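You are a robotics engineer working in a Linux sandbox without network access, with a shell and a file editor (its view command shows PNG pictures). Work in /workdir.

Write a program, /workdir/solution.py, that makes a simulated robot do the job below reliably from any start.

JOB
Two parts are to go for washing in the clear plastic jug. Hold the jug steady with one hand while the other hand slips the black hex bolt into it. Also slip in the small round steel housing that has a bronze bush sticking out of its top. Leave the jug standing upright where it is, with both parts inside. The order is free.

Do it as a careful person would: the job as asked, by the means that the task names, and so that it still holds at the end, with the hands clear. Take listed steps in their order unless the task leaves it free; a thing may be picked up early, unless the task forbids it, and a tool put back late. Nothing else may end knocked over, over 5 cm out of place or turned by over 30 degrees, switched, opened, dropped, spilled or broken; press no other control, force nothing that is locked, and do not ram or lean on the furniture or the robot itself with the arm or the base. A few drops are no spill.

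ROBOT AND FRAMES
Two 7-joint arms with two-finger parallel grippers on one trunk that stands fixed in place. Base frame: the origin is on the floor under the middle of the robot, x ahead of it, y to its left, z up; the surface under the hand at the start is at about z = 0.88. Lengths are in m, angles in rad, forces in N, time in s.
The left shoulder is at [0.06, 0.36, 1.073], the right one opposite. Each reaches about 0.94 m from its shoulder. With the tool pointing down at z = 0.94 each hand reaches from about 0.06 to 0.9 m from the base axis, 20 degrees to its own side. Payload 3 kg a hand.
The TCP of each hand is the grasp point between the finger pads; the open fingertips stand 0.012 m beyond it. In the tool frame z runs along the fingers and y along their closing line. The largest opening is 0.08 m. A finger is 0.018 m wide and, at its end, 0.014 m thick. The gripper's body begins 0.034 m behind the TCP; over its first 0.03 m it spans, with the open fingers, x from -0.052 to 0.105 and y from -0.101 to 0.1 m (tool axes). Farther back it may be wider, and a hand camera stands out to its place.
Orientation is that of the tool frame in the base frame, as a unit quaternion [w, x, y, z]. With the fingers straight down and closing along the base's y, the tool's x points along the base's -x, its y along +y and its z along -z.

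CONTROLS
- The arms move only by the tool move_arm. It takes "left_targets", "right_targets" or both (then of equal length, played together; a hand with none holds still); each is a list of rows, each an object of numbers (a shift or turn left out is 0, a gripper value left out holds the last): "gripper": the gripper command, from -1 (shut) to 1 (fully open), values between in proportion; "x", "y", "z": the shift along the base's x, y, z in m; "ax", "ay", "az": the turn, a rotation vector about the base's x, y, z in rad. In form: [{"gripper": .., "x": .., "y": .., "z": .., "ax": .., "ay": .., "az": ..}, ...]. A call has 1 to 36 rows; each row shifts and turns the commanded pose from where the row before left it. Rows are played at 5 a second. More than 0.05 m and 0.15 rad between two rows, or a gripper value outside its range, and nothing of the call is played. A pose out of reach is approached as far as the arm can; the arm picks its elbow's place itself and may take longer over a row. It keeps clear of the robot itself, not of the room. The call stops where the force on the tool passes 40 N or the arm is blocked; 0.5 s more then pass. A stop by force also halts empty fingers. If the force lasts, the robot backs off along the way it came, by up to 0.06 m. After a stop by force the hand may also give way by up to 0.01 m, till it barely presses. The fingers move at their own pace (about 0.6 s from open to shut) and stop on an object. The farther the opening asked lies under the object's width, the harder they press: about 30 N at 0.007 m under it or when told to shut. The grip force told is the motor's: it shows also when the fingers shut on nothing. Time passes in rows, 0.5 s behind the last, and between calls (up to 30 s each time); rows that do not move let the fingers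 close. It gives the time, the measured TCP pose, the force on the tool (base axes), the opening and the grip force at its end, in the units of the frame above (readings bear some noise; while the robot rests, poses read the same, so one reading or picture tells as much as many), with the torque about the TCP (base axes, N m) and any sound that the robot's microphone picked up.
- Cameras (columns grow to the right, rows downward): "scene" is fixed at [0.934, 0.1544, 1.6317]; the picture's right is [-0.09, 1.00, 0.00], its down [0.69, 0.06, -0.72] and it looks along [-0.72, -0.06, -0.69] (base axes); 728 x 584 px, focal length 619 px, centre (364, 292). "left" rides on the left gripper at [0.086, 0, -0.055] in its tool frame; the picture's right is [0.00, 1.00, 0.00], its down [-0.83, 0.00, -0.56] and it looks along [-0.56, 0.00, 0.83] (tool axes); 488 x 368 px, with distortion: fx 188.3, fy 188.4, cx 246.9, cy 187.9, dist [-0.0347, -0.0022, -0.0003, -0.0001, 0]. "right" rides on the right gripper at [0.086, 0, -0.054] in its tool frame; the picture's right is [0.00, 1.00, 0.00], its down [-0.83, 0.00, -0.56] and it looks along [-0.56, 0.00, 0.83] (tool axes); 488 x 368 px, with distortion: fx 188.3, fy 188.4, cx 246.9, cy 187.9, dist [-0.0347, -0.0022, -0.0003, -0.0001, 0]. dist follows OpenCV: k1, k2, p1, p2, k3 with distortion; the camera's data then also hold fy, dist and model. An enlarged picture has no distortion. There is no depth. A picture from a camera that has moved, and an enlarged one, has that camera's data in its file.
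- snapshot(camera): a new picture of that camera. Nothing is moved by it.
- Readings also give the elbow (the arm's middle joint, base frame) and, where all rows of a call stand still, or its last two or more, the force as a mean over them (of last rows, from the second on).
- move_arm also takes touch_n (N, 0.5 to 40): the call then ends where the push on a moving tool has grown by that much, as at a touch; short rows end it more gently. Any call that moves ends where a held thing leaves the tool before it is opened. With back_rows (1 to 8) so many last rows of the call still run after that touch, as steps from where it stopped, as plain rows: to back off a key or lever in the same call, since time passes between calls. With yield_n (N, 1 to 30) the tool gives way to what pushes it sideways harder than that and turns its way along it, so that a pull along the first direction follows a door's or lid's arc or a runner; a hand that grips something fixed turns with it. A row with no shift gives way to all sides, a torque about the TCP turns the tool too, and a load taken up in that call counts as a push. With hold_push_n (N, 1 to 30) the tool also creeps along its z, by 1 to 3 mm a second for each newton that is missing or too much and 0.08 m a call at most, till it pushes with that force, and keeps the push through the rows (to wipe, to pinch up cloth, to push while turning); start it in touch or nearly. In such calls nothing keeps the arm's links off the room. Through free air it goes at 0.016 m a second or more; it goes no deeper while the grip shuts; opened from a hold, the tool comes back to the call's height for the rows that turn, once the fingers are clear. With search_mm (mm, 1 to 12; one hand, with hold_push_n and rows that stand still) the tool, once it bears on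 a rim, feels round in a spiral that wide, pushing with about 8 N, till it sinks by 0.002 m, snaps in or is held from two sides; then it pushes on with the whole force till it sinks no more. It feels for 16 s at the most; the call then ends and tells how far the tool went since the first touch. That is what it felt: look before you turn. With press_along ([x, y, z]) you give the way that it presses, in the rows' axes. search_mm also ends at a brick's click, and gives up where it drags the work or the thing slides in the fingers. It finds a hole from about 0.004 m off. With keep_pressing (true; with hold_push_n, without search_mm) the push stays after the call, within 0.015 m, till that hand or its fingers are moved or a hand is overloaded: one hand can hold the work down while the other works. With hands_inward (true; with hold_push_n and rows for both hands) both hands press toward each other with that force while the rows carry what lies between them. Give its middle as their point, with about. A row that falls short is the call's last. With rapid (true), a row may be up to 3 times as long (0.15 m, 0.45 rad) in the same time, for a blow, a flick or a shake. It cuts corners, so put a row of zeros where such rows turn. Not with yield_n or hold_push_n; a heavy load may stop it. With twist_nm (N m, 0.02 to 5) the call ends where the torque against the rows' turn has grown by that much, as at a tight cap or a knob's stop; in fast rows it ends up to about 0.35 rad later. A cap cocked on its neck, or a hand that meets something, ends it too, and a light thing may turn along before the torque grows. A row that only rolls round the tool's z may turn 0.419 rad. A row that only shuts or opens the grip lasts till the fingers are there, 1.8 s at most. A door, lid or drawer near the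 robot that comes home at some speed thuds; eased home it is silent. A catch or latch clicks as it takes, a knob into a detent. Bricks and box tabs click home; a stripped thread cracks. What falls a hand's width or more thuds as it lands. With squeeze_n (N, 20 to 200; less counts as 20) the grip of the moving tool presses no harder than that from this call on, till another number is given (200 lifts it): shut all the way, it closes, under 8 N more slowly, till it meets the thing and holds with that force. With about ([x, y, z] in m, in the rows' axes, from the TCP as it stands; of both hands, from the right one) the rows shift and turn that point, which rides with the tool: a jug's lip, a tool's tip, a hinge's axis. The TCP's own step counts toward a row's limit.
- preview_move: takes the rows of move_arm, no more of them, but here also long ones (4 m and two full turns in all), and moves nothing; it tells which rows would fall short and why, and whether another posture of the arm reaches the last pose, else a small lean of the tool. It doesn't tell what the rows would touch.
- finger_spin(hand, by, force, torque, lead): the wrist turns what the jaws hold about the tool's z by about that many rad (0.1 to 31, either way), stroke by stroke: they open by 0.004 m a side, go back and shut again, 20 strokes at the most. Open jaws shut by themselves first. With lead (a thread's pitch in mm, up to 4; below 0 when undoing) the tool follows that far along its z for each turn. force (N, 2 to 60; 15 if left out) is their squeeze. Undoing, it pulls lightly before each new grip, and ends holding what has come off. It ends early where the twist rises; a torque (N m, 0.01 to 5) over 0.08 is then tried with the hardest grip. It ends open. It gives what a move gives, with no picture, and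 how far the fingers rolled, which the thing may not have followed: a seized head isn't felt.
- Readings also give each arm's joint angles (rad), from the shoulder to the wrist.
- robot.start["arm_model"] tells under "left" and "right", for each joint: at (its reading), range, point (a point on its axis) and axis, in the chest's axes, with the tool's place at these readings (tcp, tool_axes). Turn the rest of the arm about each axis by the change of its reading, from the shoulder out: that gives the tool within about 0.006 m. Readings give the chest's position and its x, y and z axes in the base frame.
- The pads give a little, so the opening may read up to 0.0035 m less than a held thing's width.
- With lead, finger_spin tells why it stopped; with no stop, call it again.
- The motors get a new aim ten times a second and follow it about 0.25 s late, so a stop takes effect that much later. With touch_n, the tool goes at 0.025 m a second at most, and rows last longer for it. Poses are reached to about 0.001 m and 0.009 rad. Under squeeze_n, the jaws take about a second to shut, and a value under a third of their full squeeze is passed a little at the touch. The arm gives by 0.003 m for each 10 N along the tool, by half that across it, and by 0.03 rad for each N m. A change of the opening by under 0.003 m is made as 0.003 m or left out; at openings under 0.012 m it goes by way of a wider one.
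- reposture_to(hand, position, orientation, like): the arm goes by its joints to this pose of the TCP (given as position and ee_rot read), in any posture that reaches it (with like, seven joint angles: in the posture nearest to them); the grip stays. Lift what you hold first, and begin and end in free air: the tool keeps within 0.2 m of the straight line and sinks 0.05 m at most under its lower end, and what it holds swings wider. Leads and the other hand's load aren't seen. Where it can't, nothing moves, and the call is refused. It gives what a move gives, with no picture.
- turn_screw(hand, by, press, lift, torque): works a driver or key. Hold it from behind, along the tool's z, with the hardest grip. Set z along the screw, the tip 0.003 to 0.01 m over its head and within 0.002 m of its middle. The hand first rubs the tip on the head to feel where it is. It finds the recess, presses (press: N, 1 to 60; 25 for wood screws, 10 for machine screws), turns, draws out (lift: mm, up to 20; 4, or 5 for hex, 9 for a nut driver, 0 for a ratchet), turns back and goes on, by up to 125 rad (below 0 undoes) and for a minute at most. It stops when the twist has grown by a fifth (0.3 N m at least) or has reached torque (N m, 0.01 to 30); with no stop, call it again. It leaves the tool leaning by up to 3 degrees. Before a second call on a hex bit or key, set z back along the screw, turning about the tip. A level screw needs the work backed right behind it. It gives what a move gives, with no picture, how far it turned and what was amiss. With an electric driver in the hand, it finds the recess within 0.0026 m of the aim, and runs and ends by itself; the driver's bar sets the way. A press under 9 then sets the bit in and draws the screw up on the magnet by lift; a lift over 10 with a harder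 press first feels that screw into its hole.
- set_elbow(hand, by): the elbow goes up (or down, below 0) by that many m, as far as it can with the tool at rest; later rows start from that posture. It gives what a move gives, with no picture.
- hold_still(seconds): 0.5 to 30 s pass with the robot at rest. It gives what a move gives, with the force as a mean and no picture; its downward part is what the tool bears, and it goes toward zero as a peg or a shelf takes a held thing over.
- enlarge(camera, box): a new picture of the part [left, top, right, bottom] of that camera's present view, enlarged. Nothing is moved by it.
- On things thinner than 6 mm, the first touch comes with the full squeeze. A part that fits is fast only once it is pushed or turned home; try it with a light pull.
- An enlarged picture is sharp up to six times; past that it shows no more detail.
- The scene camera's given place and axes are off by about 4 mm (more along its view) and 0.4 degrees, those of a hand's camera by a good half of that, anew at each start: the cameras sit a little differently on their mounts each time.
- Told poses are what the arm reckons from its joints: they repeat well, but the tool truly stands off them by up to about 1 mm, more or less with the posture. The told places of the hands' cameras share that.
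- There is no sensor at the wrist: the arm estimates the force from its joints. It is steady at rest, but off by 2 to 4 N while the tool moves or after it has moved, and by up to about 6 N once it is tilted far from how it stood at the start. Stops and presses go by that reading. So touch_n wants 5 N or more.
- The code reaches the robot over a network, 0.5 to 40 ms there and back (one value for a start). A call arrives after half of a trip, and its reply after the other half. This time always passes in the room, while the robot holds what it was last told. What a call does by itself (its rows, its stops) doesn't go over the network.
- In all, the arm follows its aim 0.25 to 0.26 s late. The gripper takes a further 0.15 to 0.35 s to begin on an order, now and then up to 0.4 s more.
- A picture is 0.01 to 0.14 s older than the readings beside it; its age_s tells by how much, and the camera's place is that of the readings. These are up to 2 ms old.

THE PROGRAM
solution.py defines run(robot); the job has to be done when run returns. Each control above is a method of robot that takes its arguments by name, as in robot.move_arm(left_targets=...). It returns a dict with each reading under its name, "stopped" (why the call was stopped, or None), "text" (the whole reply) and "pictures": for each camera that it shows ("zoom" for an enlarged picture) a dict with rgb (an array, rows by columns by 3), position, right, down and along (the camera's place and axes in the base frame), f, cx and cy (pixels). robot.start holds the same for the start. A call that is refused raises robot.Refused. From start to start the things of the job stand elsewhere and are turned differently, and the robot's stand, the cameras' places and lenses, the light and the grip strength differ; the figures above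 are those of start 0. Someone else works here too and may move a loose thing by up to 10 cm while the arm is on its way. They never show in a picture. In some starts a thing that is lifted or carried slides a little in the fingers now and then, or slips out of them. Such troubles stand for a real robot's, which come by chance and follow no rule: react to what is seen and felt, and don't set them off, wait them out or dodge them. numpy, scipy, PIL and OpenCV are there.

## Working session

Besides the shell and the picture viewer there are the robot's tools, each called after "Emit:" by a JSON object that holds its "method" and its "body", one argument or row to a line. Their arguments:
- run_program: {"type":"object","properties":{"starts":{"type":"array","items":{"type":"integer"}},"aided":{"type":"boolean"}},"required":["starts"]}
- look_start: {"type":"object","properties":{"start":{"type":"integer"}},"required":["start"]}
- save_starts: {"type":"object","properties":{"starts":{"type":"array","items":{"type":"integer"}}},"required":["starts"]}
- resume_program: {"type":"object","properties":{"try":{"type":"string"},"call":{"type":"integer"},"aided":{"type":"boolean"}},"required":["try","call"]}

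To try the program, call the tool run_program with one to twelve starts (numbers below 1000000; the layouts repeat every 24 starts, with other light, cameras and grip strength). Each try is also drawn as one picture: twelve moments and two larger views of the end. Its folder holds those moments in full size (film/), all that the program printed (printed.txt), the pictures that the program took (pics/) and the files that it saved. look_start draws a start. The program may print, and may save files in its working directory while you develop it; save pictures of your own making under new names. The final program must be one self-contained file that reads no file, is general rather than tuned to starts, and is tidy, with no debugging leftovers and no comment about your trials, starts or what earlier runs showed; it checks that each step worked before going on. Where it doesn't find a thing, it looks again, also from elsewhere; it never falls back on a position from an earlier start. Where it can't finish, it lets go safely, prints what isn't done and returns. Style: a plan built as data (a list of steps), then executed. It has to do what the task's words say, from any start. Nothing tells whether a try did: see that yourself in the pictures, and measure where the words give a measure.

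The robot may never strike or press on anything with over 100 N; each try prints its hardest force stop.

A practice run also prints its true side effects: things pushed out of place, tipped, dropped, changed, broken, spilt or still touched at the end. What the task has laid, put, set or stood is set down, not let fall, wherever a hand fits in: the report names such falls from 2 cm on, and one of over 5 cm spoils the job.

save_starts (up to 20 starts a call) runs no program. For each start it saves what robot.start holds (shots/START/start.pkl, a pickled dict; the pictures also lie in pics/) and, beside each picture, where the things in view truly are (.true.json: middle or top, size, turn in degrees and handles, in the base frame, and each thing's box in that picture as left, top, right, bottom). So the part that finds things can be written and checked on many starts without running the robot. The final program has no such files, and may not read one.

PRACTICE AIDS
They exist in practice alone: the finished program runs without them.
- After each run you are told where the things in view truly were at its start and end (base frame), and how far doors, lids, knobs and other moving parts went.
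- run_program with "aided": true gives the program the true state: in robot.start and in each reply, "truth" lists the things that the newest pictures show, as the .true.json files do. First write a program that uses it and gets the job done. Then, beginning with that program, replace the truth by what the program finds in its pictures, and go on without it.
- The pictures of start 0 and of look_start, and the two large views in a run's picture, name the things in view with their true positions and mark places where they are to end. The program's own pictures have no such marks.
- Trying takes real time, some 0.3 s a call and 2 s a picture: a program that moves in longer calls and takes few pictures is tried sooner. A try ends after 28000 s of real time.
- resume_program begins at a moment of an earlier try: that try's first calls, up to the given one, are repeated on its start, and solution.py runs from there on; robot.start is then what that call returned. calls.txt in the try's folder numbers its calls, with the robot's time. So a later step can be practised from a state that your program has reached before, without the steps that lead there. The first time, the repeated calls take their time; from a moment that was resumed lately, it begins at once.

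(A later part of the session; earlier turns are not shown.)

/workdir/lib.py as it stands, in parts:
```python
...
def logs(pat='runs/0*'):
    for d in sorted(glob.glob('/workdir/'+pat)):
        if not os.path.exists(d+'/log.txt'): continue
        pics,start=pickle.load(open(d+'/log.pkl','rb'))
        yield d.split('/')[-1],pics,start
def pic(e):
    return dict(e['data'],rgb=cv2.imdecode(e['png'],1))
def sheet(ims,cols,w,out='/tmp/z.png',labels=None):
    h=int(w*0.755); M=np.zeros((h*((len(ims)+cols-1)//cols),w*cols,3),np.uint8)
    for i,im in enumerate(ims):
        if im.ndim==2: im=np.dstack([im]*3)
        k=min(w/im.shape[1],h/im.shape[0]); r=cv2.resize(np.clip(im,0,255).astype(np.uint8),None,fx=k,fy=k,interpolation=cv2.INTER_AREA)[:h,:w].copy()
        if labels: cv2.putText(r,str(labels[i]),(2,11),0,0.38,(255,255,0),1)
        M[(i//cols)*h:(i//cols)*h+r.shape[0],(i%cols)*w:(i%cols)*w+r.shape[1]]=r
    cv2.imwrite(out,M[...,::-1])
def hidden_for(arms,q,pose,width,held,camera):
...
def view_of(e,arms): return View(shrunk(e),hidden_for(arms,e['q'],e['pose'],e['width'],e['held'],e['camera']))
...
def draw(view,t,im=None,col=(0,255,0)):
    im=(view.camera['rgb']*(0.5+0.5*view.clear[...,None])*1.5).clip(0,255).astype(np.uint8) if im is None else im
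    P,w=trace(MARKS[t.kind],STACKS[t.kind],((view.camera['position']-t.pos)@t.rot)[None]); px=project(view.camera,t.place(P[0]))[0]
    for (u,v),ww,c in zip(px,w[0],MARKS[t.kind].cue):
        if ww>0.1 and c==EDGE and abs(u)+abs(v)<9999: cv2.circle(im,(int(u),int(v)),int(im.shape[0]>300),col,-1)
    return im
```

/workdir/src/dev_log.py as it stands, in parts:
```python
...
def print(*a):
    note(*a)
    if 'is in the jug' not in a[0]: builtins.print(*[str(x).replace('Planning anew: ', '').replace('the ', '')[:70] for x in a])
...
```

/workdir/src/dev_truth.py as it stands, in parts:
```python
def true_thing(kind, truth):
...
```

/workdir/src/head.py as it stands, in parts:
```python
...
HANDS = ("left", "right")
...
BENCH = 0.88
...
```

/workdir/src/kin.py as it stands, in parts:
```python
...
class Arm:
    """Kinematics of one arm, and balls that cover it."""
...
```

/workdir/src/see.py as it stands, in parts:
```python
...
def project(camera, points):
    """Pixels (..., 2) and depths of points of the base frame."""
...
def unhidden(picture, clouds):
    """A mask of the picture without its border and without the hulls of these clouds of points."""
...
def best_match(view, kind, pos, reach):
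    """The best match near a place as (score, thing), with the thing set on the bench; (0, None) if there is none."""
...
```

```bash
cd /workdir; cat src/rig.py; cat src/dev_log.py src/dev_truth.py; cat lib.py
```

```text
# ---------------------------------------------------------------- the robot's controls

class Setback(Exception):
    """A step did not pass its check."""


class Rig:
    """The robot with its latest readings, and its elementary moves."""

    def __init__(self, robot):
        self.robot, self.readings = robot, dict(robot.start)
        self.arms = {hand: Arm(robot.start, hand) for hand in HANDS}
        self.first_poses = {hand: self.pose(hand) for hand in HANDS}

    def call(self, control, **arguments):
        try:
            reply = getattr(self.robot, control)(**arguments)
        except self.robot.Refused as refusal:
            raise Setback(f"{control} was refused: {refusal}") from refusal
        self.readings.update(reply)
        return reply

    def pose(self, hand):
        return np.array(self.readings[f"{hand}_position"], float), from_quat(self.readings[f"{hand}_ee_rot"])

    def posture(self, hand):
        return np.array(self.readings[f"{hand}_joint angles"], float)

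    def width(self, hand):
        return self.readings[f"{hand}_gripper_width"]

    def grips(self, hand, width):
        """Whether the fingers press on something of this width."""
        return max(width - 0.005, 0.0012) < self.width(hand) < width + 0.007 and self.readings[f"{hand}_grip_force"] > 6

    def is_at(self, hand, pos, rot, tolerance):
        here, turned = self.pose(hand)
        return np.linalg.norm(here - pos) < tolerance and np.linalg.norm(twist(turned, rot)) < 0.05

    def wait(self, seconds):
        self.call("hold_still", seconds=seconds)

    def fingers(self, hand, opening, **options):
        rows = [{"gripper": float(np.clip(opening / 0.04 - 1, -1, 1))}, {}, {}]
        self.call("move_arm", **{f"{hand}_targets": rows}, **options)

    def straight(self, hand, pos, rot, **options):
        """Moves the tool along a straight line; tells whether it arrived."""
        here, turned = self.pose(hand)
        shift, spin = pos - here, twist(turned, rot)
        count = int(min(max(np.linalg.norm(shift) / 0.015, np.linalg.norm(spin) / 0.1), 35)) + 1
        row = dict(zip(("x", "y", "z", "ax", "ay", "az"), (np.r_[shift, spin] / count).tolist()))
        self.call("move_arm", **{f"{hand}_targets": [dict(row) for _ in range(count)]}, **options)
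        return self.is_at(hand, pos, rot, 0.004)

    def swing(self, hand, q, pos, rot):
        """Moves the arm by its joints, or along a straight line where that is refused; tells whether it arrived."""
        try:
            self.call("reposture_to", hand=hand, position=pos.tolist(), orientation=to_quat(rot), like=q.tolist())
        except Setback:
            self.straight(hand, pos, rot)
        return self.is_at(hand, pos, rot, 0.01)

    def camera(self, name):
        """The data of a camera as it stands now."""
        data = dict(self.robot.start["pictures"][name])
        if name in HANDS:
            (first_pos, first_rot), (pos, rot) = self.first_poses[name], self.pose(name)
            R = rot @ first_rot.T
            data.update({axis: R @ data[axis] for axis in ("right", "down", "along")}, position=pos + R @ (data["position"] - first_pos))
        return data

    def picture(self, name, target=None, radius=None):
        """A camera's whole picture, or an enlarged one of the ball around the target (None if that is out of view)."""
        if target is None:
            return self.call("snapshot", camera=name)["pictures"][name]
        camera = self.camera(name)
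        size = np.array(camera["rgb"].shape[1::-1])
        middle, depth = project(camera, target)
        if depth < 0.05 or np.any(middle < 0) or np.any(middle > size):
            return None
        half = np.minimum(camera["f"] * radius / depth * size / size[1], size / 2)
        middle = np.clip(middle, half, size - half)
        return self.call("enlarge", camera=name, box=np.r_[middle - half, middle + half].astype(int).tolist())["pictures"]["zoom"]


# ---------------------------------------------------------------- finding things

CAMERAS = ("scene", *HANDS)
ZOOM_RADIUS = {"jug": 0.14, "housing": 0.08, "bolt": 0.08}
PART_GRAIN = 0.0008
BALL = unit([v for v in product((-1, 0, 1), repeat=3) if any(v)])

# Scores of a match: from FAIR on it counts where something else bears it out, from SURE on by itself.
FAIR = {"jug": 0.36, "housing": 0.48, "bolt": 0.48}
SURE = {"jug": 0.52, "housing": 0.62, "bolt": 0.64}


class Eyes:
    """Looks through the robot's cameras. held tells what each hand has."""

    def __init__(self, rig, held):
        self.rig, self.held = rig, held
        self.refuted = []

    def robot_clouds(self, camera):
        """Clouds of points whose hulls cover the robot and its loads."""
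        clouds = []
        for hand, arm in self.rig.arms.items():
            pos, rot = self.rig.pose(hand)
            balls = arm.balls(self.rig.posture(hand))[:arm.arm_balls - 3 * (camera == hand)]
            clouds += [centre + radius * BALL for centre, radius in zip(balls, arm.radius)]
            boxes = hand_boxes(self.rig.width(hand)) + np.array([[-0.003], [0.003]])
            clouds += [box_points([box], 0.02) @ rot.T + pos for box in (boxes[[0, 5, 6, 7, 8]] if camera == hand else boxes)]
            if hand in self.held and self.held[hand].kind != "jug":
                clouds.append(1.1 * carried(self.held[hand].kind, self.held[hand].move.load) @ rot.T + pos)
        return clouds

    def overview(self):
        return {camera: View(self.rig.picture(camera), self.robot_clouds(camera)) for camera in CAMERAS}

    def close_up(self, camera, kind, pos):
        """An enlarged view of a thing's place, or None if that is out of the camera's sight."""
        target = pos * (1 - UP) + UP * (BENCH + CENTRES[kind])
        picture = self.rig.picture(camera, target, ZOOM_RADIUS[kind])
        if picture is None:
            return None
        scale = 1 if kind == "jug" else min(1, project(picture, target)[1] / picture["f"] / PART_GRAIN)
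        picture = dict(picture, rgb=cv2.resize(picture["rgb"], None, fx=scale, fy=scale, interpolation=cv2.INTER_AREA),
                       **{name: scale * picture[name] for name in ("f", "cx", "cy")})
        return View(picture, self.robot_clouds(camera))

    def sighting(self, camera, kind, pos, reach=0.035):
        """The best match near a place in an enlarged picture, as (score, thing)."""
        return best_match(self.close_up(camera, kind, pos), kind, pos, reach)

    def confirm(self, kind, pos, cameras):
        """How strongly enlarged pictures bear out a thing near this place (from 1 on it counts as found), and its pose."""
        sightings = {camera: self.sighting(camera, kind, pos) for camera in cameras}
        sightings = {camera: match for camera, match in sightings.items() if match[0] > FAIR[kind]}
        if not sightings:
            return 0, None
        _, thing = sightings[max(sightings, key=lambda camera: sightings[camera][0] - 0.2 * (camera == "scene"))]
        strength = sum(0.4 + 0.6 * (score - FAIR[kind]) / (SURE[kind] - FAIR[kind])
                       for score, other in sightings.values() if np.linalg.norm(other.pos - thing.pos) < 0.025)
        return strength - 0.4 * sum(old.kind == kind and np.linalg.norm(old.pos - thing.pos) < 0.015 for old in self.refuted), thing

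    def search(self, kind, views, needed=1.0):
        """The thing, if the views suggest it somewhere on the bench and enlarged pictures bear that out; else None."""
        found = list(filter(None, (matches(view, kind, NEAR_CORNER, FAR_CORNER) for view in views.values())))
        if not found:
            return None
        places = np.array([thing.pos for own in found for _, thing in own])
        support = sum(np.max([max(score - 0.3, 0) * (np.linalg.norm(places - thing.pos, axis=1) < 0.025) for score, thing in own], 0)
                      for own in found)
        best = (needed, None)
        for place in places[leaders(places, support, 0.035, 4)]:
            cameras = [camera for camera, view in views.items() if view.clear[view.cells(place + UP * CENTRES[kind])]]
            best = max(best, self.confirm(kind, place, cameras), key=lambda verdict: verdict[0])
            if best[0] > 2.2:
                break
        return best[1]

    def look_again(self, hand, known):
        """The pose of a known thing as the hand's camera shows it from close by; None if no camera shows it near its place."""
        score, seen = self.sighting(hand, known.kind, known.pos)
        if score > SURE[known.kind] or (score > FAIR[known.kind] and alike(seen, known, 0.012)):
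            return seen
        for camera in ("scene", OTHER[hand]):
            score, seen = self.sighting(camera, known.kind, known.pos)
            if score > SURE[known.kind] and alike(seen, known, 0.015):
                return known
        self.refuted.append(known)
        return None


import pickle, time, builtins
LOG = dict(pics=[], truth={}, t0=time.time(), lines=[])
def note(*a): LOG['lines'].append(' '.join(map(str, a)))
def print(*a):
    note(*a)
    if 'is in the jug' not in a[0]: builtins.print(*[str(x).replace('Planning anew: ', '').replace('the ', '')[:70] for x in a])
_call = Rig.call
def logged_call(self, control, **a):
    r = _call(self, control, **a)
    for t in r.get('truth') or []:
        old = LOG['truth'].get(t['name'])
        if t['name'] in ('measuring jug', 'bush housing', 'hex bolt'):
            if old is None or np.linalg.norm(np.subtract(old['centre'], t['centre'])) > 0.002 or abs(old['yaw'] - t['yaw']) > 2:
                if not (LOG['job'].hand_with(t['name'].split()[1]) and t['name'] != 'measuring jug' and control != 'enlarge'):
                    note('      truth', t['name'], t['centre'], t['yaw'], t['tilt'], 'after', control)
                LOG['truth'][t['name']] = t
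    LOG['n'] = LOG.get('n', 0) + 1
    if r.get('stopped') or 'heard' in r.get('text', ''): note('      !', control, 'call', LOG['n'], r.get('stopped'), 'heard' in r['text'] and r['text'][r['text'].index('heard'):][:40], {h: (self.readings[h + '_position'], self.width(h), self.readings[h + '_force']) for h in HANDS})
    for name, p in (r.get('pictures') or {}).items():
        if control in ('snapshot', 'enlarge'):
            LOG['pics'].append(dict(n=LOG['n'], name=name, camera=a.get('camera'), tag=LOG.get('tag'), data={k: v for k, v in p.items() if k != 'rgb'}, png=cv2.imencode('.png', np.ascontiguousarray(p['rgb']))[1], truth=r.get('truth'),
                q={h: self.posture(h) for h in HANDS}, width={h: self.width(h) for h in HANDS}, pose={h: self.pose(h) for h in HANDS}, held={h: (g.kind, vars(g.move)) for h, g in LOG['job'].held.items()},
                things={k: (t.pos, t.rot) for k, t in LOG['job'].things.items()}, delivered=set(LOG['job'].delivered)))
    return r
Rig.call = logged_call
def wrap(name):
    f = getattr(Job, name)
    def g(self, *a, **k):
        LOG['job'] = self; t = time.process_time()
        note(f"[{self.rig.readings['t']:.0f}s c{LOG.get('n', 0)}] {name}", *[x for x in a if isinstance(x, (str, list))], *[f"pos{np.round(x.pos, 3)} z{np.round(x.rot[:, 2], 2)} w{getattr(x, 'width', 0):.3f} c{x.cost:.1f}" for x in a if isinstance(x, Moves)])
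        r = f(self, *a, **k)
        if name == 'plan': note('    ', [s[0].__name__ for s in r], f'{time.process_time() - t:.1f}s cpu')
        if name in ('take',): note('     width', self.rig.width(a[0]), self.rig.readings[a[0] + '_grip_force'])
        return r
    g.__name__ = name
    setattr(Job, name, g)
for _n in ('plan', 'hold', 'pick', 'slip_in', 'take', 'look_over', 'stand_by', 'release', 'clear_hands', 'find', 'inspect'): wrap(_n)
_close_up, _best_match, _confirm, _filled = Eyes.close_up, best_match, Eyes.confirm, filled
def close_up(self, camera, kind, pos):
    LOG['tag'], LOG['cam'] = 'close ' + kind, camera
    return _close_up(self, camera, kind, pos)
def best_match(view, kind, pos, reach):
    score, thing = _best_match(view, kind, pos, reach)
    if thing:
        t = true_thing(kind, LOG['job'].rig.readings.get('truth')); ax = 0 if kind == 'jug' else 2
        e = f"err {1000 * np.linalg.norm((t.pos - thing.pos)[:2]):.0f} {np.degrees(np.arccos(np.clip(t.rot[:, ax] @ thing.rot[:, ax], -1, 1))):.0f} off {1000 * np.linalg.norm((t.pos - pos)[:2]):.0f}" if t else 'err - - off -'
        note(f"      see {kind} {LOG['cam'] if reach > 0.02 else 'drop'} d{np.linalg.norm(view.camera['position'] - thing.pos):.2f} {score:.2f} {e} at {np.round(thing.pos, 3)} {np.round(thing.rot[:, ax], 2)} c{LOG['n']}")
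    return score, thing
def confirm(self, kind, pos, cameras):
    r = _confirm(self, kind, pos, cameras); note(f'     confirm {kind} {r[0]:.2f}'); return r
def filled(*a):
    r = _filled(*a); note('     filled', r); return r
Eyes.close_up, Eyes.confirm = close_up, confirm
_run = run
def run(robot):
    try: _run(robot)
    finally:
        pickle.dump((LOG['pics'], {k: v for k, v in robot.start.items()}), open('log.pkl', 'wb'))
        open('log.txt', 'w').write('\n'.join(LOG['lines']) + '\n')
        builtins.print('cpu', round(time.process_time()), 'real', round(time.time() - LOG['t0']), 'finished', LOG['job'].finished)


def true_thing(kind, truth):
    by = {t['name']: t for t in truth or []}
    t = by.get({'jug': 'measuring jug', 'housing': 'bush housing', 'bolt': 'hex bolt'}[kind])
    if t is None: return None
    c, a = np.array(t['centre']), np.radians(t['yaw'])
    if kind == 'jug': return Thing(kind, np.r_[(c - 0.015 * heading(a))[:2], BENCH], turn(UP, a))
    if kind == 'housing':
        if t['tilt'] < 20: return Thing(kind, c - 0.015 * UP, np.eye(3))
        b = [u for u in truth if u['name'].endswith('bronze bush') and np.linalg.norm(np.subtract(u['centre'], c)) < 0.03]
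        if not b: return None
        ax = -np.array(b[0]['axis']) if 'axis' in b[0] else np.subtract(b[0]['centre'], c)
        ax = unit(ax); return Thing(kind, c - 0.015 * ax, tool_frame(ax, UP))
    return Thing(kind, c, tool_frame(turn(UP, a - np.pi / 2) @ np.array([0.9976, 0, 0.07]), UP))
import sys; sys.path.insert(0,"/workdir")
import pickle,glob,json,sys,time,os
exec(''.join(open(f'/workdir/src/{n}.py').read() for n in ('head','kin','plan','see')))
exec(open('/workdir/src/dev_truth.py').read().split('def find(')[0])
def logs(pat='runs/0*'):
    for d in sorted(glob.glob('/workdir/'+pat)):
        if not os.path.exists(d+'/log.txt'): continue
        pics,start=pickle.load(open(d+'/log.pkl','rb'))
        yield d.split('/')[-1],pics,start
def pic(e):
    return dict(e['data'],rgb=cv2.imdecode(e['png'],1))
def sheet(ims,cols,w,out='/tmp/z.png',labels=None):
    h=int(w*0.755); M=np.zeros((h*((len(ims)+cols-1)//cols),w*cols,3),np.uint8)
    for i,im in enumerate(ims):
        if im.ndim==2: im=np.dstack([im]*3)
        k=min(w/im.shape[1],h/im.shape[0]); r=cv2.resize(np.clip(im,0,255).astype(np.uint8),None,fx=k,fy=k,interpolation=cv2.INTER_AREA)[:h,:w].copy()
        if labels: cv2.putText(r,str(labels[i]),(2,11),0,0.38,(255,255,0),1)
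        M[(i//cols)*h:(i//cols)*h+r.shape[0],(i%cols)*w:(i%cols)*w+r.shape[1]]=r
    cv2.imwrite(out,M[...,::-1])
def hidden_for(arms,q,pose,width,held,camera):
    out=[]; sphere=unit(np.array([v for v in product((-1,0,1),repeat=3) if any(v)]))
    for h in HANDS:
        arm=arms[h]; pos,rot=pose[h]; n=arm.arm_balls-3
        out+=[c+r*sphere for c,r in zip(arm.balls(q[h])[:n+(0 if camera==h else 3)],arm.radius)]
        boxes=hand_boxes(width[h])+np.array([[-0.003],[0.003]])
        out+=[box_points([b],0.02)@rot.T+pos for b in (boxes[[0,5,6,7,8]] if camera==h else boxes)]
        if h in held and held[h][0]!='jug': out.append(1.1*carried(held[h][0],held[h][1]['load'])@rot.T+pos)
    return out
def shrunk(e):
    p=pic(e); kind=e['tag'].split()[-1]; t=true_thing(kind,e['truth']) if kind in ('bolt','housing') and e['name']=='zoom' else None
    if t is None: return p
    k=min(1,project(p,t.pos)[1]/p['f']*1000/0.8)
    return dict(p,rgb=cv2.resize(p['rgb'],None,fx=k,fy=k,interpolation=cv2.INTER_AREA),f=p['f']*k,cx=p['cx']*k,cy=p['cy']*k)
def view_of(e,arms): return View(shrunk(e),hidden_for(arms,e['q'],e['pose'],e['width'],e['held'],e['camera']))
def start_views(st):
    arms={h:Arm(st,h) for h in HANDS}; q={h:np.array(st[h+'_joint angles']) for h in HANDS}; pose={h:(np.array(st[h+'_position']),from_quat(st[h+'_ee_rot'])) for h in HANDS}
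    return {c:View(p,hidden_for(arms,q,pose,{h:0.08 for h in HANDS},{},c)) for c,p in st['pictures'].items()}
def err(a,b):
    ax=0 if a.kind=='jug' else 2
    return 1000*np.linalg.norm((a.pos-b.pos)[:2]),np.degrees(np.arccos(np.clip(a.rot[:,ax]@b.rot[:,ax],-1,1)))
def draw(view,t,im=None,col=(0,255,0)):
    im=(view.camera['rgb']*(0.5+0.5*view.clear[...,None])*1.5).clip(0,255).astype(np.uint8) if im is None else im
    P,w=trace(MARKS[t.kind],STACKS[t.kind],((view.camera['position']-t.pos)@t.rot)[None]); px=project(view.camera,t.place(P[0]))[0]
    for (u,v),ww,c in zip(px,w[0],MARKS[t.kind].cue):
        if ww>0.1 and c==EDGE and abs(u)+abs(v)<9999: cv2.circle(im,(int(u),int(v)),int(im.shape[0]>300),col,-1)
    return im
```

```bash
cd /workdir; cat src/job.py
```

```text
# ---------------------------------------------------------------- the job

PARTS = ("housing", "bolt")
TOUCH = 9.0
ROUNDS = 30
SURVEY = ((0.5, 0.1), (0.5, 0.32), (0.72, 0.18))


@dataclass
class Grip:
    """What a hand has, the approach by which it took it, and whether it still sits as it was taken."""
    kind: str
    move: Moves
    firm: bool = True


class Job:
    """What is known and done so far, the plan for the rest, and the actions that its steps name."""

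    def __init__(self, robot):
        self.held = {}
        self.rig = Rig(robot)
        self.eyes = Eyes(self.rig, self.held)
        self.arms = self.rig.arms
        self.bench = None
        self.things = {}
        self.last_seen = {}
        self.delivered = set()
        self.dead_ends = 0
        self.undone = {}
        self.finished = False

    # ---- planning

    def plan(self):
        """The steps still to do, as a list of (action, arguments...)."""
        slipped = [hand for hand, grip in self.held.items() if not grip.firm]
        if slipped:
            return [(self.release, hand) for hand in slipped]
        wanted = [kind for kind in PARTS if kind not in self.delivered and kind not in self.undone]
        if not wanted or "jug" in self.undone:
            return [(self.clear_hands,), (self.inspect,)]
        missing = [kind for kind in ["jug"] + wanted if kind not in self.things]
        if missing:
            return [(self.find, missing)]
        jug, parts = self.things["jug"], [self.things[kind] for kind in sorted(wanted, key=lambda kind: not self.hand_with(kind))]
        orders = [parts] if len(parts) == 1 or self.hand_with(parts[0].kind) else [parts, parts[::-1]]
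        choice = next(filter(None, (choose(self.arms, jug, order, self.bench, self.held) for order in orders)), None)
        if choice is None:
            return [(self.clear_hands,), (self.start_over, wanted)]
        holder, hold, errands = choice
        carrier, steps = OTHER[holder], []
        holding = holder in self.held and self.held[holder].move is hold
        if not holding and self.hand_with("jug"):
            return [(self.make_room,)]
        for errand in errands:
            take = [] if self.hand_with(errand.kind) else [(self.pick, carrier, errand.pick, self.things[errand.kind])]
            if errand.early and take:
                steps += [(self.make_room,)] if holding else []
                steps += [(self.stand_by, holder, errand.pick), *take]
                take, holding = [], False
            if not holding:
                steps += [(self.stand_by, carrier, hold, errand.pick if take else errand.drop), (self.hold, holder, hold, jug)]
                holding = True
            steps += [*take, (self.slip_in, carrier)]
        return steps

    def hand_with(self, kind):
        return next((hand for hand, grip in self.held.items() if grip.kind == kind), None)

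    def forget(self, kind):
        if kind in self.things:
            self.last_seen[kind] = self.things.pop(kind).pos

    def start_over(self, wanted):
        self.dead_ends += 1
        if self.dead_ends > 2:
            self.undone.update({kind: "no way was found to reach it and the jug" for kind in wanted})
        for kind in ["jug"] + wanted:
            self.forget(kind)
        raise Setback("no way was found to hold the jug and reach a part")

    def mishap(self, hand, move, what):
        """A setback that makes this move and its like less welcome in later plans."""
        self.arms[hand].mishaps.append((move.pos, move.rot))
        return Setback(f"the {hand} hand {what}")

    # ---- looking

    def find(self, missing):
        """Looks for things from where the cameras are, then from over their last places, then from all over the bench."""
        outlooks = [(self.rig.wait, 0.5)]
        outlooks += [(self.look_over, self.last_seen[kind]) for kind in missing if kind in self.last_seen]
        outlooks += [(self.clear_hands,)]
        outlooks += [(self.look_over, np.array([x, side * y, BENCH])) for x, y in SURVEY for side in (1, -1)]
        for action, *arguments in outlooks:
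            try:
                action(*arguments)
            except Setback:
                continue
            views = self.eyes.overview()
            for kind in list(missing):
                thing = self.eyes.search(kind, views)
                if thing:
                    missing.remove(kind)
                    self.note(thing)
            if not missing:
                break
        self.undone.update({kind: "it was not found" for kind in missing})
        if not self.bench and "jug" in self.things:
            self.bench = Bench(views.values(), self.things.values())

    def note(self, thing):
        jug = self.things.get("jug")
        if thing.kind != "jug" and jug and np.linalg.norm((thing.middle() - jug.pos)[:2]) < FOOT_RADIUS - 0.008:
            self.delivered.add(thing.kind)
        else:
            self.things[thing.kind] = thing

    def look_over(self, place):
        """Takes the nearest free hand to where its camera sees this place."""
        free = [hand for hand in HANDS if hand not in self.held]
        if not free:
            raise Setback("no hand is free")
        hand = max(free, key=lambda hand: self.arms[hand].side * place[1])
        self.go_near(hand, vantages(place, 0.38))
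        self.rig.fingers(hand, 0.08)

    def aim(self, hand, move, planned):
        """Looks at a thing from close by and shifts the move to where it is; a thing that has moved calls for a new plan."""
        kind = planned.kind
        seen = self.eyes.look_again(hand, self.things[kind])
        if seen is None:
            self.forget(kind)
            raise self.mishap(hand, move, f"does not see the {kind} in its place")
        self.things[kind] = seen
        if not alike(seen, planned, 0.02):
            raise Setback(f"the {kind} is not where it was")
        if kind == "bolt" and seen.rot[:, 2] @ planned.rot[:, 2] < 0:
            seen.rot = turn(UP, np.pi) @ seen.rot
        return move.following(planned, seen)

    # ---- moving

    def check_grips(self):
        """Notices a thing that is no longer between the fingers as it was taken."""
        for hand, grip in self.held.items():
            if grip.firm and not self.rig.grips(hand, grip.move.width):
                grip.firm = False
                raise Setback(f"the {grip.kind} has slipped from the {hand} hand")

    def airspace(self, hand, other_q=None):
        grip, other, load = self.held.get(hand), OTHER[hand], None
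        if grip:
            load = carried(grip.kind, grip.move.load)[::3]
            load = load if grip.firm else np.vstack([load, load - 0.03 * self.rig.pose(hand)[1][2]])
        other_q = self.rig.posture(other) if other_q is None else other_q
        return Airspace(self.arms[hand], self.arms[other], other_q, self.things.get("jug"), self.bench, load)

    def travel(self, hand, moves, ask_room=True):
        """Takes the hand through free air to the beginning of the first of these moves that can be reached; gives that move."""
        space = self.airspace(hand)
        for move in moves:
            path = space.path(self.rig.posture(hand), move.q_back)
            if path is None:
                continue
            legs = [q for a, b in zip([self.rig.posture(hand)] + path, path)
                    for q in np.linspace(a, b, int((np.abs(b - a) * (1, 1, 1, 1, 0.7, 0.7, 0.4)).max() / 0.6) + 2)[1:]]
            for q in legs:
                arrived = self.rig.swing(hand, q, *self.arms[hand].pose(q))
                self.check_grips()
                if not arrived:
                    raise self.mishap(hand, move, "was stopped on its way")
            return move
        if not moves:
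            raise Setback(f"the {hand} hand has no place to go to")
        if not ask_room:
            raise self.mishap(hand, moves[0], "has no free way")
        holding = self.hand_with("jug") == OTHER[hand]
        if holding:
            self.let_go()
        self.stand_by(OTHER[hand], moves[0], ask_room=False)
        if holding and hand in self.held:
            raise self.mishap(hand, moves[0], "could not get past the other")
        return self.travel(hand, moves, ask_room=False)

    def go_near(self, hand, places, theirs=None, mine=None, ask_room=True):
        """Goes to one of these places: a near one that is well clear of the other arm.

        theirs is the move that the other hand is about to make, mine the one that this hand is to make after that.
        """
        arm, other = self.arms[hand], self.arms[OTHER[hand]]
        places = fitted(arm, places, self.things.get("jug"))
        if len(places):
            postures = np.array([self.rig.posture(OTHER[hand])] + ([theirs.q, theirs.q_back] if theirs else []))
            gap = np.min([ball_gap(places.balls[:, 0], arm.radius, balls, other.radius) for balls in other.balls(postures)], 0)
            cost = 4 * tightness(gap, 0.03, 0.2) + tightness(self.airspace(hand).gap(places.q), 0.02, 0.03)
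            cost += 0.15 * joint_distance(places.q, self.rig.posture(hand))
            places = places.costing(cost + (0.2 * joint_distance(places.q, mine.q_back) if mine else 0))
        places = [places[i] for i in leaders(places.q, -places.cost, 0.5, 4)] if len(places) else []
        if theirs and mine and hand in self.held:
            onward = self.airspace(hand, theirs.q)
            while len(places) > 1 and onward.path(places[0].q, mine.q_back) is None:
                del places[0]
        self.travel(hand, places, ask_room)

    def stand_by(self, hand, theirs=None, mine=None, ask_room=True):
        """Leaves the room to the other hand."""
        places = self.airspace(hand).parking(*self.rig.pose(hand)) if hand in self.held else waiting_places(self.arms[hand].side)
        self.go_near(hand, places, theirs, mine, ask_room)

    def leave(self, hand, move, share=1.0):
        """Backs out of an approach, by this share of its length."""
        if not self.rig.straight(hand, move.pos + share * move.back, move.rot):
            self.check_grips()
            self.rig.straight(hand, move.pos + share * move.back, move.rot)

    def take(self, hand, kind, move, squeeze):
        """Makes the approach gently, shuts the fingers and checks by their opening that they have the thing."""
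        arrived = self.rig.straight(hand, move.pos, move.rot, touch_n=TOUCH)
        if arrived:
            self.rig.fingers(hand, 0, squeeze_n=squeeze)
            if self.rig.grips(hand, move.width):
                move.q = self.rig.posture(hand)
                self.held[hand] = Grip(kind, move)
                return
            self.rig.fingers(hand, move.opening)
        self.leave(hand, move)
        self.forget(kind)
        raise self.mishap(hand, move, f"missed the {kind}" if arrived else f"met something on its way to the {kind}")

    # ---- the steps

    def hold(self, hand, hold, planned):
        self.go_near(hand, vantages(planned.pos + UP * CENTRES["jug"], 0.3), mine=hold)
        self.rig.fingers(hand, 0.08)
        hold = self.aim(hand, hold, planned)
        hold.q_back = self.arms[hand].follow(hold.pos + hold.back, hold.rot, hold.q_back)[0]
        self.travel(hand, [hold])
        self.rig.fingers(hand, hold.opening)
        hold = self.aim(hand, hold, self.things["jug"])
        self.rig.straight(hand, hold.pos + hold.back, hold.rot)
        self.take(hand, "jug", hold, 20)

    def pick(self, hand, pick, planned):
        self.travel(hand, [pick])
        self.rig.fingers(hand, 0.08)
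        pick = self.aim(hand, pick, planned)
        self.rig.fingers(hand, pick.opening)
        self.rig.straight(hand, pick.pos + 0.55 * pick.back, pick.rot)
        aimed, pick = pick, self.aim(hand, pick, self.things[planned.kind])
        if np.linalg.norm(pick.pos - aimed.pos) > 0.003:
            self.rig.straight(hand, pick.pos + 0.55 * pick.back, pick.rot)
        self.take(hand, planned.kind, pick, 200)
        self.leave(hand, pick, 0.3)
        self.check_grips()

    def slip_in(self, hand):
        grip, arm, holder, jug = self.held[hand], self.arms[hand], OTHER[hand], self.things["jug"]
        if self.hand_with("jug") != holder:
            raise Setback("the jug has to be held again")
        ways = drops_for(arm, jug, self.things[grip.kind], Moves.of([vars(grip.move)]))
        ways = beside_holder(arm, ways, grip.kind, self.arms[holder], self.held[holder].move)
        if len(ways):
            ways = ways.costing(0.1 * joint_distance(ways.q_back, self.rig.posture(hand)))
        drop = self.travel(hand, ways.first(3))
        before = {camera: self.eyes.close_up(camera, "jug", jug.pos) for camera in (hand, "scene")}
        score, seen = best_match(before[hand], "jug", jug.pos, 0.015)
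        if score > FAIR["jug"] and alike(seen, jug, 0.012):
            drop, self.things["jug"] = drop.following(jug, seen), seen
        ready = self.rig.straight(hand, drop.pos, drop.rot, touch_n=TOUCH) and self.rig.grips(holder, self.held[holder].move.width)
        if ready:
            self.rig.fingers(hand, drop.opening)
        elif self.rig.width(hand) > 0.004:
            self.leave(hand, drop)
            self.check_grips()
            raise self.mishap(hand, drop, "met something on its way into the jug")
        del self.held[hand]
        self.forget(grip.kind)
        self.leave(hand, drop)
        inside = any(filled(view, self.eyes.close_up(camera, "jug", jug.pos), jug) for camera, view in before.items())
        stray = None if inside else self.eyes.search(grip.kind, self.eyes.overview(), needed=2.0 if ready else 1.2)
        if stray:
            self.note(stray)
            raise Setback(f"the {grip.kind} was not seen to land in the jug")
        self.delivered.add(grip.kind)
        self.check_grips()

    def let_go(self):
        hand = self.hand_with("jug")
        if hand:
            hold = self.held.pop(hand).move
            self.rig.fingers(hand, hold.opening)
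            self.leave(hand, hold)

    def release(self, hand):
        """Frees a hand. A part that is still between the fingers is set down where it was taken from."""
        grip = self.held[hand]
        grip.firm, pick = False, grip.move
        self.rig.wait(2)
        self.forget(grip.kind)
        if grip.kind == "jug":
            self.let_go()
            return
        if self.rig.width(hand) > 0.004:
            if np.linalg.norm(np.cross(self.rig.pose(hand)[0] - pick.pos, unit(pick.back))) > 0.01:
                self.travel(hand, [pick])
            self.rig.straight(hand, pick.pos, pick.rot, touch_n=TOUCH)
            self.rig.fingers(hand, pick.opening)
        del self.held[hand]
        pos, rot = self.rig.pose(hand)
        self.last_seen[grip.kind] = pos * (1 - UP) + UP * BENCH
        if pos[2] < BENCH + 0.1:
            self.rig.straight(hand, pos + rot[:, 2] * (BENCH + 0.12 - pos[2]) / rot[2, 2], rot)
        self.rig.fingers(hand, 0.08)

    def make_room(self):
        """Takes the other hand away from the jug, and then lets go of it."""
        holder = self.hand_with("jug")
        if holder:
            try:
                self.stand_by(OTHER[holder], ask_room=False)
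            finally:
                self.let_go()

    def clear_hands(self):
        for hand, grip in list(self.held.items()):
            if grip.kind != "jug":
                self.release(hand)
        holder = self.hand_with("jug")
        self.make_room()
        for hand in [holder] if holder else HANDS:
            self.stand_by(hand)

    def inspect(self):
        """Checks that the jug stands upright in its place now that the hands are off it."""
        jug = self.things.get("jug")
        if jug and not any(self.eyes.sighting(camera, "jug", jug.pos)[0] > FAIR["jug"] for camera in CAMERAS):
            self.undone["jug"] = "it was not seen upright in its place at the end"
        self.finished = True

    def give_up(self):
        """Sets down what is held and takes the hands away, as far as that can be done."""
        for _ in range(3):
            try:
                return self.clear_hands()
            except Setback as setback:
                print(f"While letting go: {setback}.")

    def report(self):
        for kind in PARTS:
            if kind in self.delivered:
                print(f"The {kind} is in the jug.")
            else:
                print(f"Not done: the {kind} has not been put into the jug; {self.undone.get(kind, 'the job was broken off')}.")
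        if "jug" in self.undone:
            print(f"Something is amiss with the jug: {self.undone['jug']}.")


def run(robot):
    job = Job(robot)
    for _ in range(ROUNDS):
        try:
            for action, *arguments in job.plan():
                action(*arguments)
        except Setback as setback:
            print(f"Planning anew: {setback}.")
        if job.finished:
            break
    else:
        job.give_up()
    job.report()
```

```bash
cd /workdir; cat runs/015_start26/log.txt | cut -c1-170; grep -h "see bolt\|confirm bolt" runs/015_start2[789]/log.txt runs/015_start3*/log.txt | cut -c1-110
```

```text
[0s c0] plan
     ['find'] 0.0s cpu
[0s c0] find ['jug', 'housing', 'bolt']
      truth measuring jug [0.719, -0.045, 0.952] -180.0 0 after hold_still
      truth hex bolt [0.562, 0.052, 0.888] 89.0 86 after hold_still
      truth bush housing [0.421, -0.103, 0.895] 100.0 0 after hold_still
      see jug scene d0.79 0.72 err 2 0 off 1 at [ 0.732 -0.047  0.88 ] [-1.  0.  0.] c5
      see jug left d0.65 0.64 err 7 0 off 1 at [ 0.736 -0.038  0.88 ] [-1.  0.  0.] c6
      see jug right d0.60 0.58 err 2 0 off 1 at [ 0.735 -0.046  0.88 ] [-1. -0.  0.] c7
     confirm jug 4.42
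      see housing scene d1.00 0.79 err 2 0 off 4 at [ 0.421 -0.105  0.88 ] [0. 0. 1.] c8
      see housing left d0.59 0.80 err 7 0 off 4 at [ 0.428 -0.101  0.88 ] [0. 0. 1.] c9
      see housing right d0.52 0.78 err 2 0 off 4 at [ 0.422 -0.105  0.88 ] [0. 0. 1.] c10
     confirm housing 5.18
      see bolt scene d0.86 0.57 err 2 1 off 2 at [0.564 0.052 0.889] [ 1.   -0.03  0.07] c11
      see bolt left d0.54 0.67 err 5 1 off 2 at [0.566 0.055 0.889] [1.   0.   0.07] c12
      see bolt right d0.59 0.69 err 8 7 off 2 at [0.562 0.044 0.889] [ 0.99 -0.14  0.07] c13
     confirm bolt 3.07
[1s c13] plan
     ['stand_by', 'hold', 'pick', 'slip_in', 'make_room', 'stand_by', 'pick', 'stand_by', 'hold', 'slip_in'] 7.2s cpu
[1s c13] stand_by right pos[ 0.64  -0.038  0.992] z[ 0.49 -0.12 -0.87] w0.022 c0.2 pos[ 0.428 -0.101  0.905] z[ 0.18  0.18 -0.97] w0.049 c0.8
[34s c14] hold left pos[ 0.64  -0.038  0.992] z[ 0.49 -0.12 -0.87] w0.022 c0.2
      see jug left d0.36 0.58 err 6 0 off 7 at [ 0.739 -0.048  0.88 ] [-1.    0.01  0.  ] c17
      see jug left d0.28 0.54 err 9 1 off 6 at [ 0.743 -0.044  0.88 ] [-1.   -0.02  0.  ] c20
[43s c21] take left jug pos[ 0.648 -0.046  0.992] z[ 0.49 -0.11 -0.87] w0.022 c0.2
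      truth measuring jug [0.72, -0.044, 0.952] 180.0 0 after move_arm
     width 0.0215 17.9
[48s c23] pick right pos[ 0.428 -0.101  0.905] z[ 0.18  0.18 -0.97] w0.049 c0.8
      see housing right d0.19 0.75 err 4 0 off 7 at [ 0.424 -0.104  0.88 ] [0. 0. 1.] c27
      see housing right d0.16 0.76 err 5 0 off 4 at [ 0.426 -0.102  0.88 ] [0. 0. 1.] c30
[56s c30] take right housing pos[ 0.426 -0.102  0.905] z[ 0.18  0.18 -0.97] w0.049 c0.8
      truth bush housing [0.423, -0.105, 0.895] 100.0 0 after move_arm
     width 0.048 40.6
[63s c33] slip_in right
      see jug drop d0.29 0.47 err 3 1 off 8 at [ 0.738 -0.042  0.88 ] [-1.    0.02  0.  ] c40
      truth measuring jug [0.719, -0.043, 0.953] -180.0 0 after move_arm
     filled True
[80s c44] stand_by right
[86s c48] stand_by left pos[0.563 0.044 0.894] z[ 0.  0. -1.] w0.012 c0.3
[91s c50] pick right pos[0.563 0.044 0.894] z[ 0.  0. -1.] w0.012 c0.3
      see bolt right d0.18 0.56 err 10 2 off 8 at [0.572 0.053 0.889] [ 1.   -0.06  0.07] c55
      see bolt scene d0.86 0.58 err 1 0 off 8 at [0.561 0.052 0.889] [ 1.   -0.02  0.07] c56
Planning anew: the right hand does not see the bolt in its place.
[97s c56] plan
     ['find'] 0.0s cpu
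[97s c56] find ['bolt']
      see bolt scene d0.88 0.42 err 225 92 off 229 at [0.525 0.274 0.889] [-0.02  1.    0.07] c61
      see bolt left d0.41 0.23 err 260 90 off 229 at [0.537 0.311 0.889] [0.01 1.   0.07] c62
      see bolt right d0.29 0.41 err 199 88 off 229 at [0.539 0.25  0.889] [0.04 1.   0.07] c63
     confirm bolt 0.00
      see bolt scene d0.86 0.58 err 1 0 off 4 at [0.563 0.052 0.889] [ 1.   -0.02  0.07] c64
      see bolt right d0.18 0.55 err 4 2 off 4 at [0.565 0.054 0.889] [ 1.   -0.05  0.07] c65
     confirm bolt 1.05
      see bolt scene d1.06 0.53 err 416 137 off 419 at [0.301 0.376 0.889] [-0.73  0.68  0.07] c66
     confirm bolt 0.60
      see bolt scene d1.04 0.51 err 345 119 off 346 at [0.309 0.287 0.889] [-0.5  -0.86  0.07] c67
     confirm bolt 0.50
[100s c67] plan
     ['stand_by', 'pick', 'stand_by', 'hold', 'slip_in'] 2.2s cpu
[100s c67] stand_by left pos[0.566 0.054 0.894] z[ 0.  0. -1.] w0.012 c0.6
[112s c68] pick right pos[0.566 0.054 0.894] z[ 0.  0. -1.] w0.012 c0.6
      see bolt right d0.18 0.72 err 2 0 off 4 at [0.561 0.05  0.889] [ 1.   -0.02  0.07] c73
      see bolt right d0.14 0.70 err 2 0 off 2 at [0.562 0.05  0.889] [ 1.   -0.02  0.07] c76
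[124s c76] take right bolt pos[0.563 0.05  0.894] z[-0. -0. -1.] w0.012 c0.6
     width 0.0112 41.0
[130s c79] stand_by right pos[ 0.642 -0.04   0.992] z[ 0.48 -0.13 -0.87] w0.022 c0.2 pos[ 0.746 -0.05   1.007] z[ 0.  0. -1.] w0.000 c0.8
[138s c84] hold left pos[ 0.642 -0.04   0.992] z[ 0.48 -0.13 -0.87] w0.022 c0.2
      see jug left d0.36 0.56 err 6 0 off 4 at [ 0.74  -0.046  0.88 ] [-1.   -0.01  0.  ] c87
      see jug left d0.28 0.50 err 8 1 off 6 at [ 0.742 -0.041  0.88 ] [-1.   -0.03  0.  ] c90
[147s c91] take left jug pos[ 0.647 -0.044  0.992] z[ 0.49 -0.11 -0.87] w0.022 c0.2
      truth measuring jug [0.72, -0.042, 0.952] 180.0 0 after move_arm
     width 0.0217 17.1
[153s c93] slip_in right
      see jug drop d0.28 0.52 err 3 1 off 7 at [ 0.738 -0.04   0.88 ] [-1.    0.01  0.  ] c101
     filled True
[171s c105] plan
     ['clear_hands', 'inspect'] 0.0s cpu
[171s c105] clear_hands
[171s c105] stand_by right
[180s c110] stand_by left
[183s c112] inspect
      see jug scene d0.79 0.69 err 4 0 off 3 at [ 0.731 -0.044  0.88 ] [-1.  0.  0.] c113
The housing is in the jug.
The bolt is in the jug.
      see bolt scene d0.92 0.60 err 3 2 off 3 at [0.613 0.1   0.889] [ 1.   -0.05  0.07] c11
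      see bolt left d0.52 0.70 err 5 0 off 3 at [0.609 0.106 0.889] [ 1.   -0.01  0.07] c12
      see bolt right d0.52 0.70 err 6 1 off 3 at [0.609 0.096 0.889] [1.   0.   0.07] c13
     confirm bolt 3.28
      see bolt left d0.19 0.61 err 1 1 off 5 at [0.612 0.101 0.889] [1.   0.   0.07] c67
      see bolt left d0.15 0.64 err 1 1 off 1 at [0.611 0.102 0.889] [ 1.   -0.03  0.07] c70
      see bolt scene d1.23 0.68 err 5 172 off 7 at [0.666 0.104 0.889] [-1.   -0.02  0.07] c11
      see bolt left d0.52 0.65 err 5 2 off 7 at [0.661 0.107 0.889] [1.   0.02 0.07] c12
      see bolt right d0.59 0.68 err 7 0 off 7 at [0.656 0.098 0.889] [ 1.   -0.02  0.07] c13
     confirm bolt 3.31
      see bolt left d0.19 0.63 err 3 1 off 7 at [0.662 0.105 0.889] [ 1.   -0.03  0.07] c57
      see bolt left d0.15 0.61 err 2 0 off 3 at [0.661 0.104 0.889] [ 1.   -0.01  0.07] c60
      see bolt scene d0.90 0.68 err 2 0 off 2 at [0.56  0.103 0.889] [ 1.   -0.02  0.07] c11
      see bolt left d0.54 0.69 err 2 0 off 2 at [0.562 0.1   0.889] [ 1.   -0.02  0.07] c12
      see bolt right d0.59 0.68 err 4 1 off 2 at [0.558 0.101 0.889] [1.   0.   0.07] c13
     confirm bolt 3.50
      see bolt left d0.18 0.71 err 3 0 off 2 at [0.56  0.1   0.889] [ 1.   -0.02  0.07] c46
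      see bolt left d0.14 0.71 err 1 1 off 3 at [0.562 0.101 0.889] [ 1.   -0.03  0.07] c49
      see bolt scene d0.95 0.64 err 8 0 off 9 at [ 0.661 -0.006  0.889] [ 1.   -0.02  0.07] c11
      see bolt left d0.57 0.72 err 2 1 off 9 at [0.664 0.001 0.889] [1.   0.   0.07] c12
      see bolt right d0.61 0.69 err 2 0 off 9 at [0.664 0.001 0.889] [ 1.   -0.01  0.07] c13
     confirm bolt 3.45
      see bolt left d0.20 0.62 err 4 1 off 2 at [0.659 0.005 0.889] [ 1.   -0.03  0.07] c69
      see bolt left d0.15 0.55 err 3 1 off 4 at [0.66  0.004 0.889] [1.   0.   0.07] c72
      see bolt scene d0.97 0.65 err 2 1 off 5 at [0.613 0.051 0.889] [1.   0.   0.07] c11
      see bolt left d0.54 0.68 err 4 0 off 5 at [0.609 0.055 0.889] [ 1.   -0.01  0.07] c12
      see bolt right d0.58 0.64 err 5 1 off 5 at [0.61  0.047 0.889] [1.   0.   0.07] c13
     confirm bolt 3.19
      see bolt right d0.18 0.61 err 3 2 off 4 at [0.611 0.055 0.889] [ 1.   -0.05  0.07] c59
      see bolt right d0.14 0.55 err 3 1 off 3 at [0.612 0.055 0.889] [ 1.   -0.03  0.07] c62
      see bolt scene d0.96 0.72 err 16 8 off 16 at [0.597 0.1   0.889] [ 0.98 -0.16  0.07] c10
      see bolt left d0.52 0.72 err 1 2 off 16 at [0.611 0.101 0.889] [1.   0.02 0.07] c11
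      see bolt right d0.50 0.69 err 6 1 off 16 at [0.607 0.099 0.889] [ 1.   -0.03  0.07] c12
     confirm bolt 3.81
      see bolt left d0.18 0.70 err 1 0 off 1 at [0.611 0.101 0.889] [ 1.   -0.02  0.07] c47
      see bolt left d0.14 0.71 err 2 0 off 1 at [0.614 0.101 0.889] [ 1.   -0.01  0.07] c50
      see bolt scene d0.88 0.66 err 4 1 off 4 at [0.615 0.055 0.889] [1.   0.   0.07] c10
      see bolt left d0.51 0.72 err 4 1 off 4 at [0.616 0.054 0.889] [1.   0.   0.07] c11
      see bolt right d0.54 0.68 err 6 5 off 4 at [0.614 0.046 0.889] [ 0.99 -0.1   0.07] c12
     confirm bolt 3.55
      see bolt left d0.20 0.60 err 3 1 off 4 at [0.614 0.055 0.889] [ 1.   -0.03  0.07] c46
      see bolt left d0.15 0.59 err 3 0 off 3 at [0.612 0.055 0.889] [ 1.   -0.01  0.07] c49
```

```bash
cd /workdir; export OMP_NUM_THREADS=1 OPENBLAS_NUM_THREADS=1; cat > /tmp/a.py <<'E'
exec(open('/workdir/lib.py').read())
for name,pics,st in logs('runs/015_start26'):
    arms={h:Arm(st,h) for h in HANDS}; ims=[];lab=[]
    for e in pics:
        if e['n'] in (55,65,73,20,90,101):
            kind=e['tag'].split()[-1]
            v=view_of(e,arms); t=true_thing(kind,e['truth'])
            s,b=best_match(v,kind,t.pos,0.035)
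            im=draw(v,t); im=draw(v,b,im,(255,0,0)); ims.append(im); lab.append(f"{e['n']} {s:.2f}")
    sheet(ims,3,560,labels=lab)
E
python3 /tmp/a.py
```

```text
(no output)
```

View /tmp/z.png

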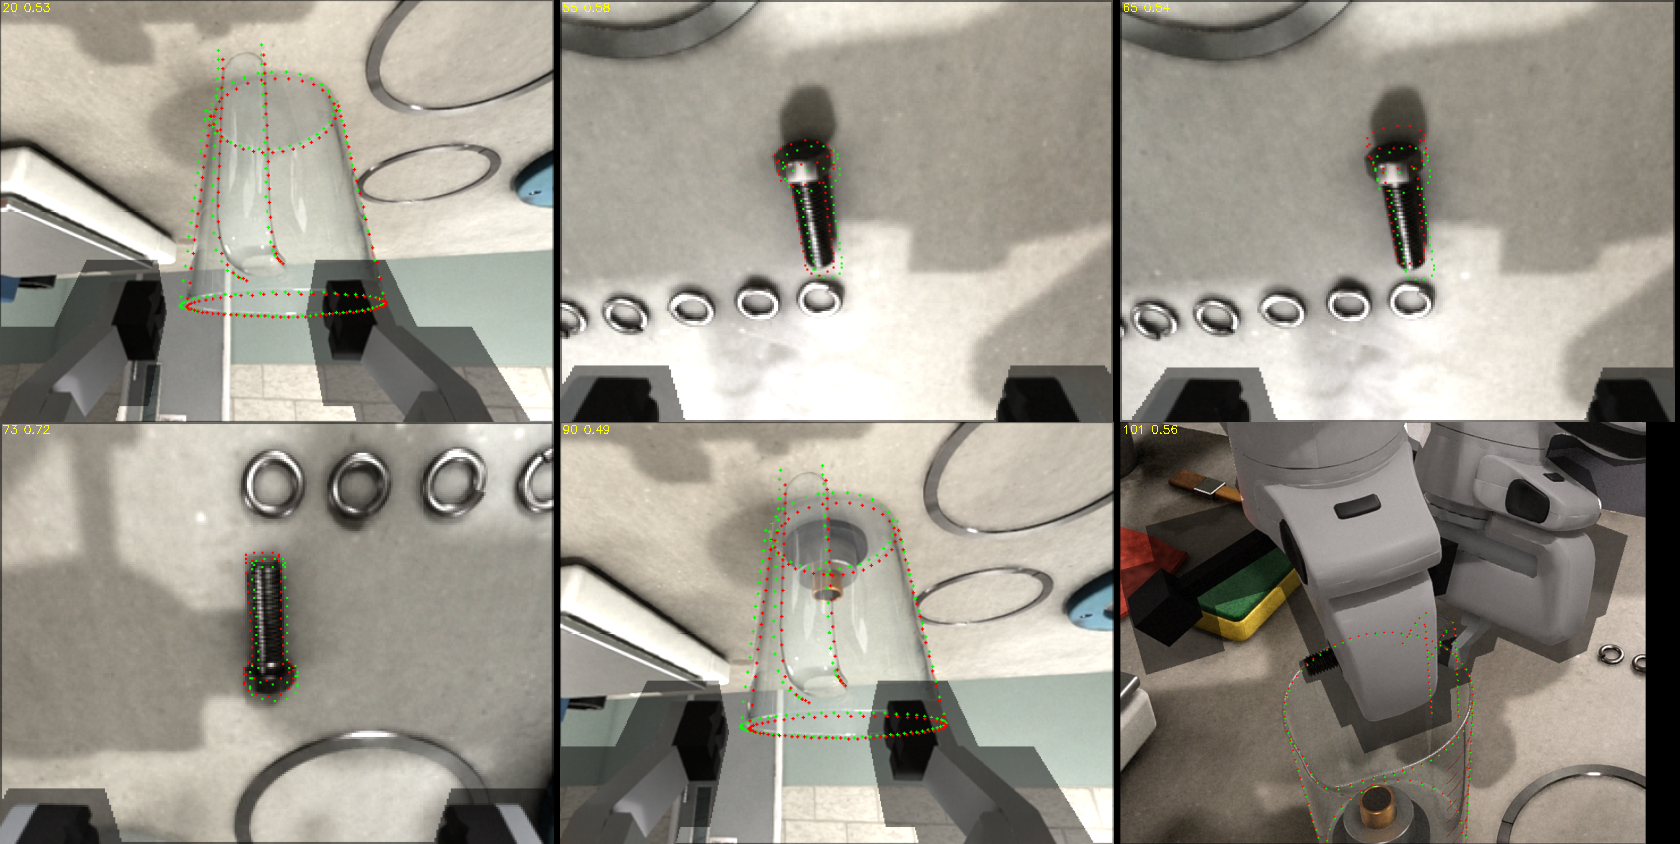

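```bash
cd /workdir; export OMP_NUM_THREADS=1 OPENBLAS_NUM_THREADS=1; cat > tbolt.py <<'E'
exec(open('/workdir/lib.py').read())
# dataset: every close-up of a part
import os
def build():
    out=[]
    for name,pics,st in logs('runs/01[2-9]*'):
        arms={h:Arm(st,h) for h in HANDS}
        for e in pics:
            if e['name']!='zoom' or not e.get('tag'): continue
            kind=e['tag'].split()[-1]
            if kind not in('bolt','housing'): continue
            p=pic(e)
            # bench point in the middle of the picture
            d=p['along']+p['right']*(p['rgb'].shape[1]/2-p['cx'])/p['f']+p['down']*(p['rgb'].shape[0]/2-p['cy'])/p['f']
            if d[2]>-0.2: continue
            c=p['position']+d*(BENCH+0.008-p['position'][2])/d[2]
            k=min(1,project(p,c)[1]/p['f']/0.0008)
            p=dict(p,rgb=cv2.resize(p['rgb'],None,fx=k,fy=k,interpolation=cv2.INTER_AREA),f=p['f']*k,cx=p['cx']*k,cy=p['cy']*k)
            t=true_thing('bolt',e['truth']); h=true_thing('housing',e['truth'])
            if any(v[0]=='bolt' for v in e['held'].values()): t=None
            out.append(dict(name=name,n=e['n'],cam=e['camera'],kind=kind,p=p,mask=unhidden(p,hidden_for(arms,e['q'],e['pose'],e['width'],e['held'],e['camera'])),c=c,t=t and (t.pos,t.rot),h=h and (h.pos,h.rot)))
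    pickle.dump(out,open('/tmp/bolts.pkl','wb')); print(len(out))
if __name__=='__main__': build()
E
python3 tbolt.py; ls -la /tmp/bolts.pkl
```

```text
306
-rw-r--r-- 1 agent agent 70166184 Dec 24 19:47 /tmp/bolts.pkl
```

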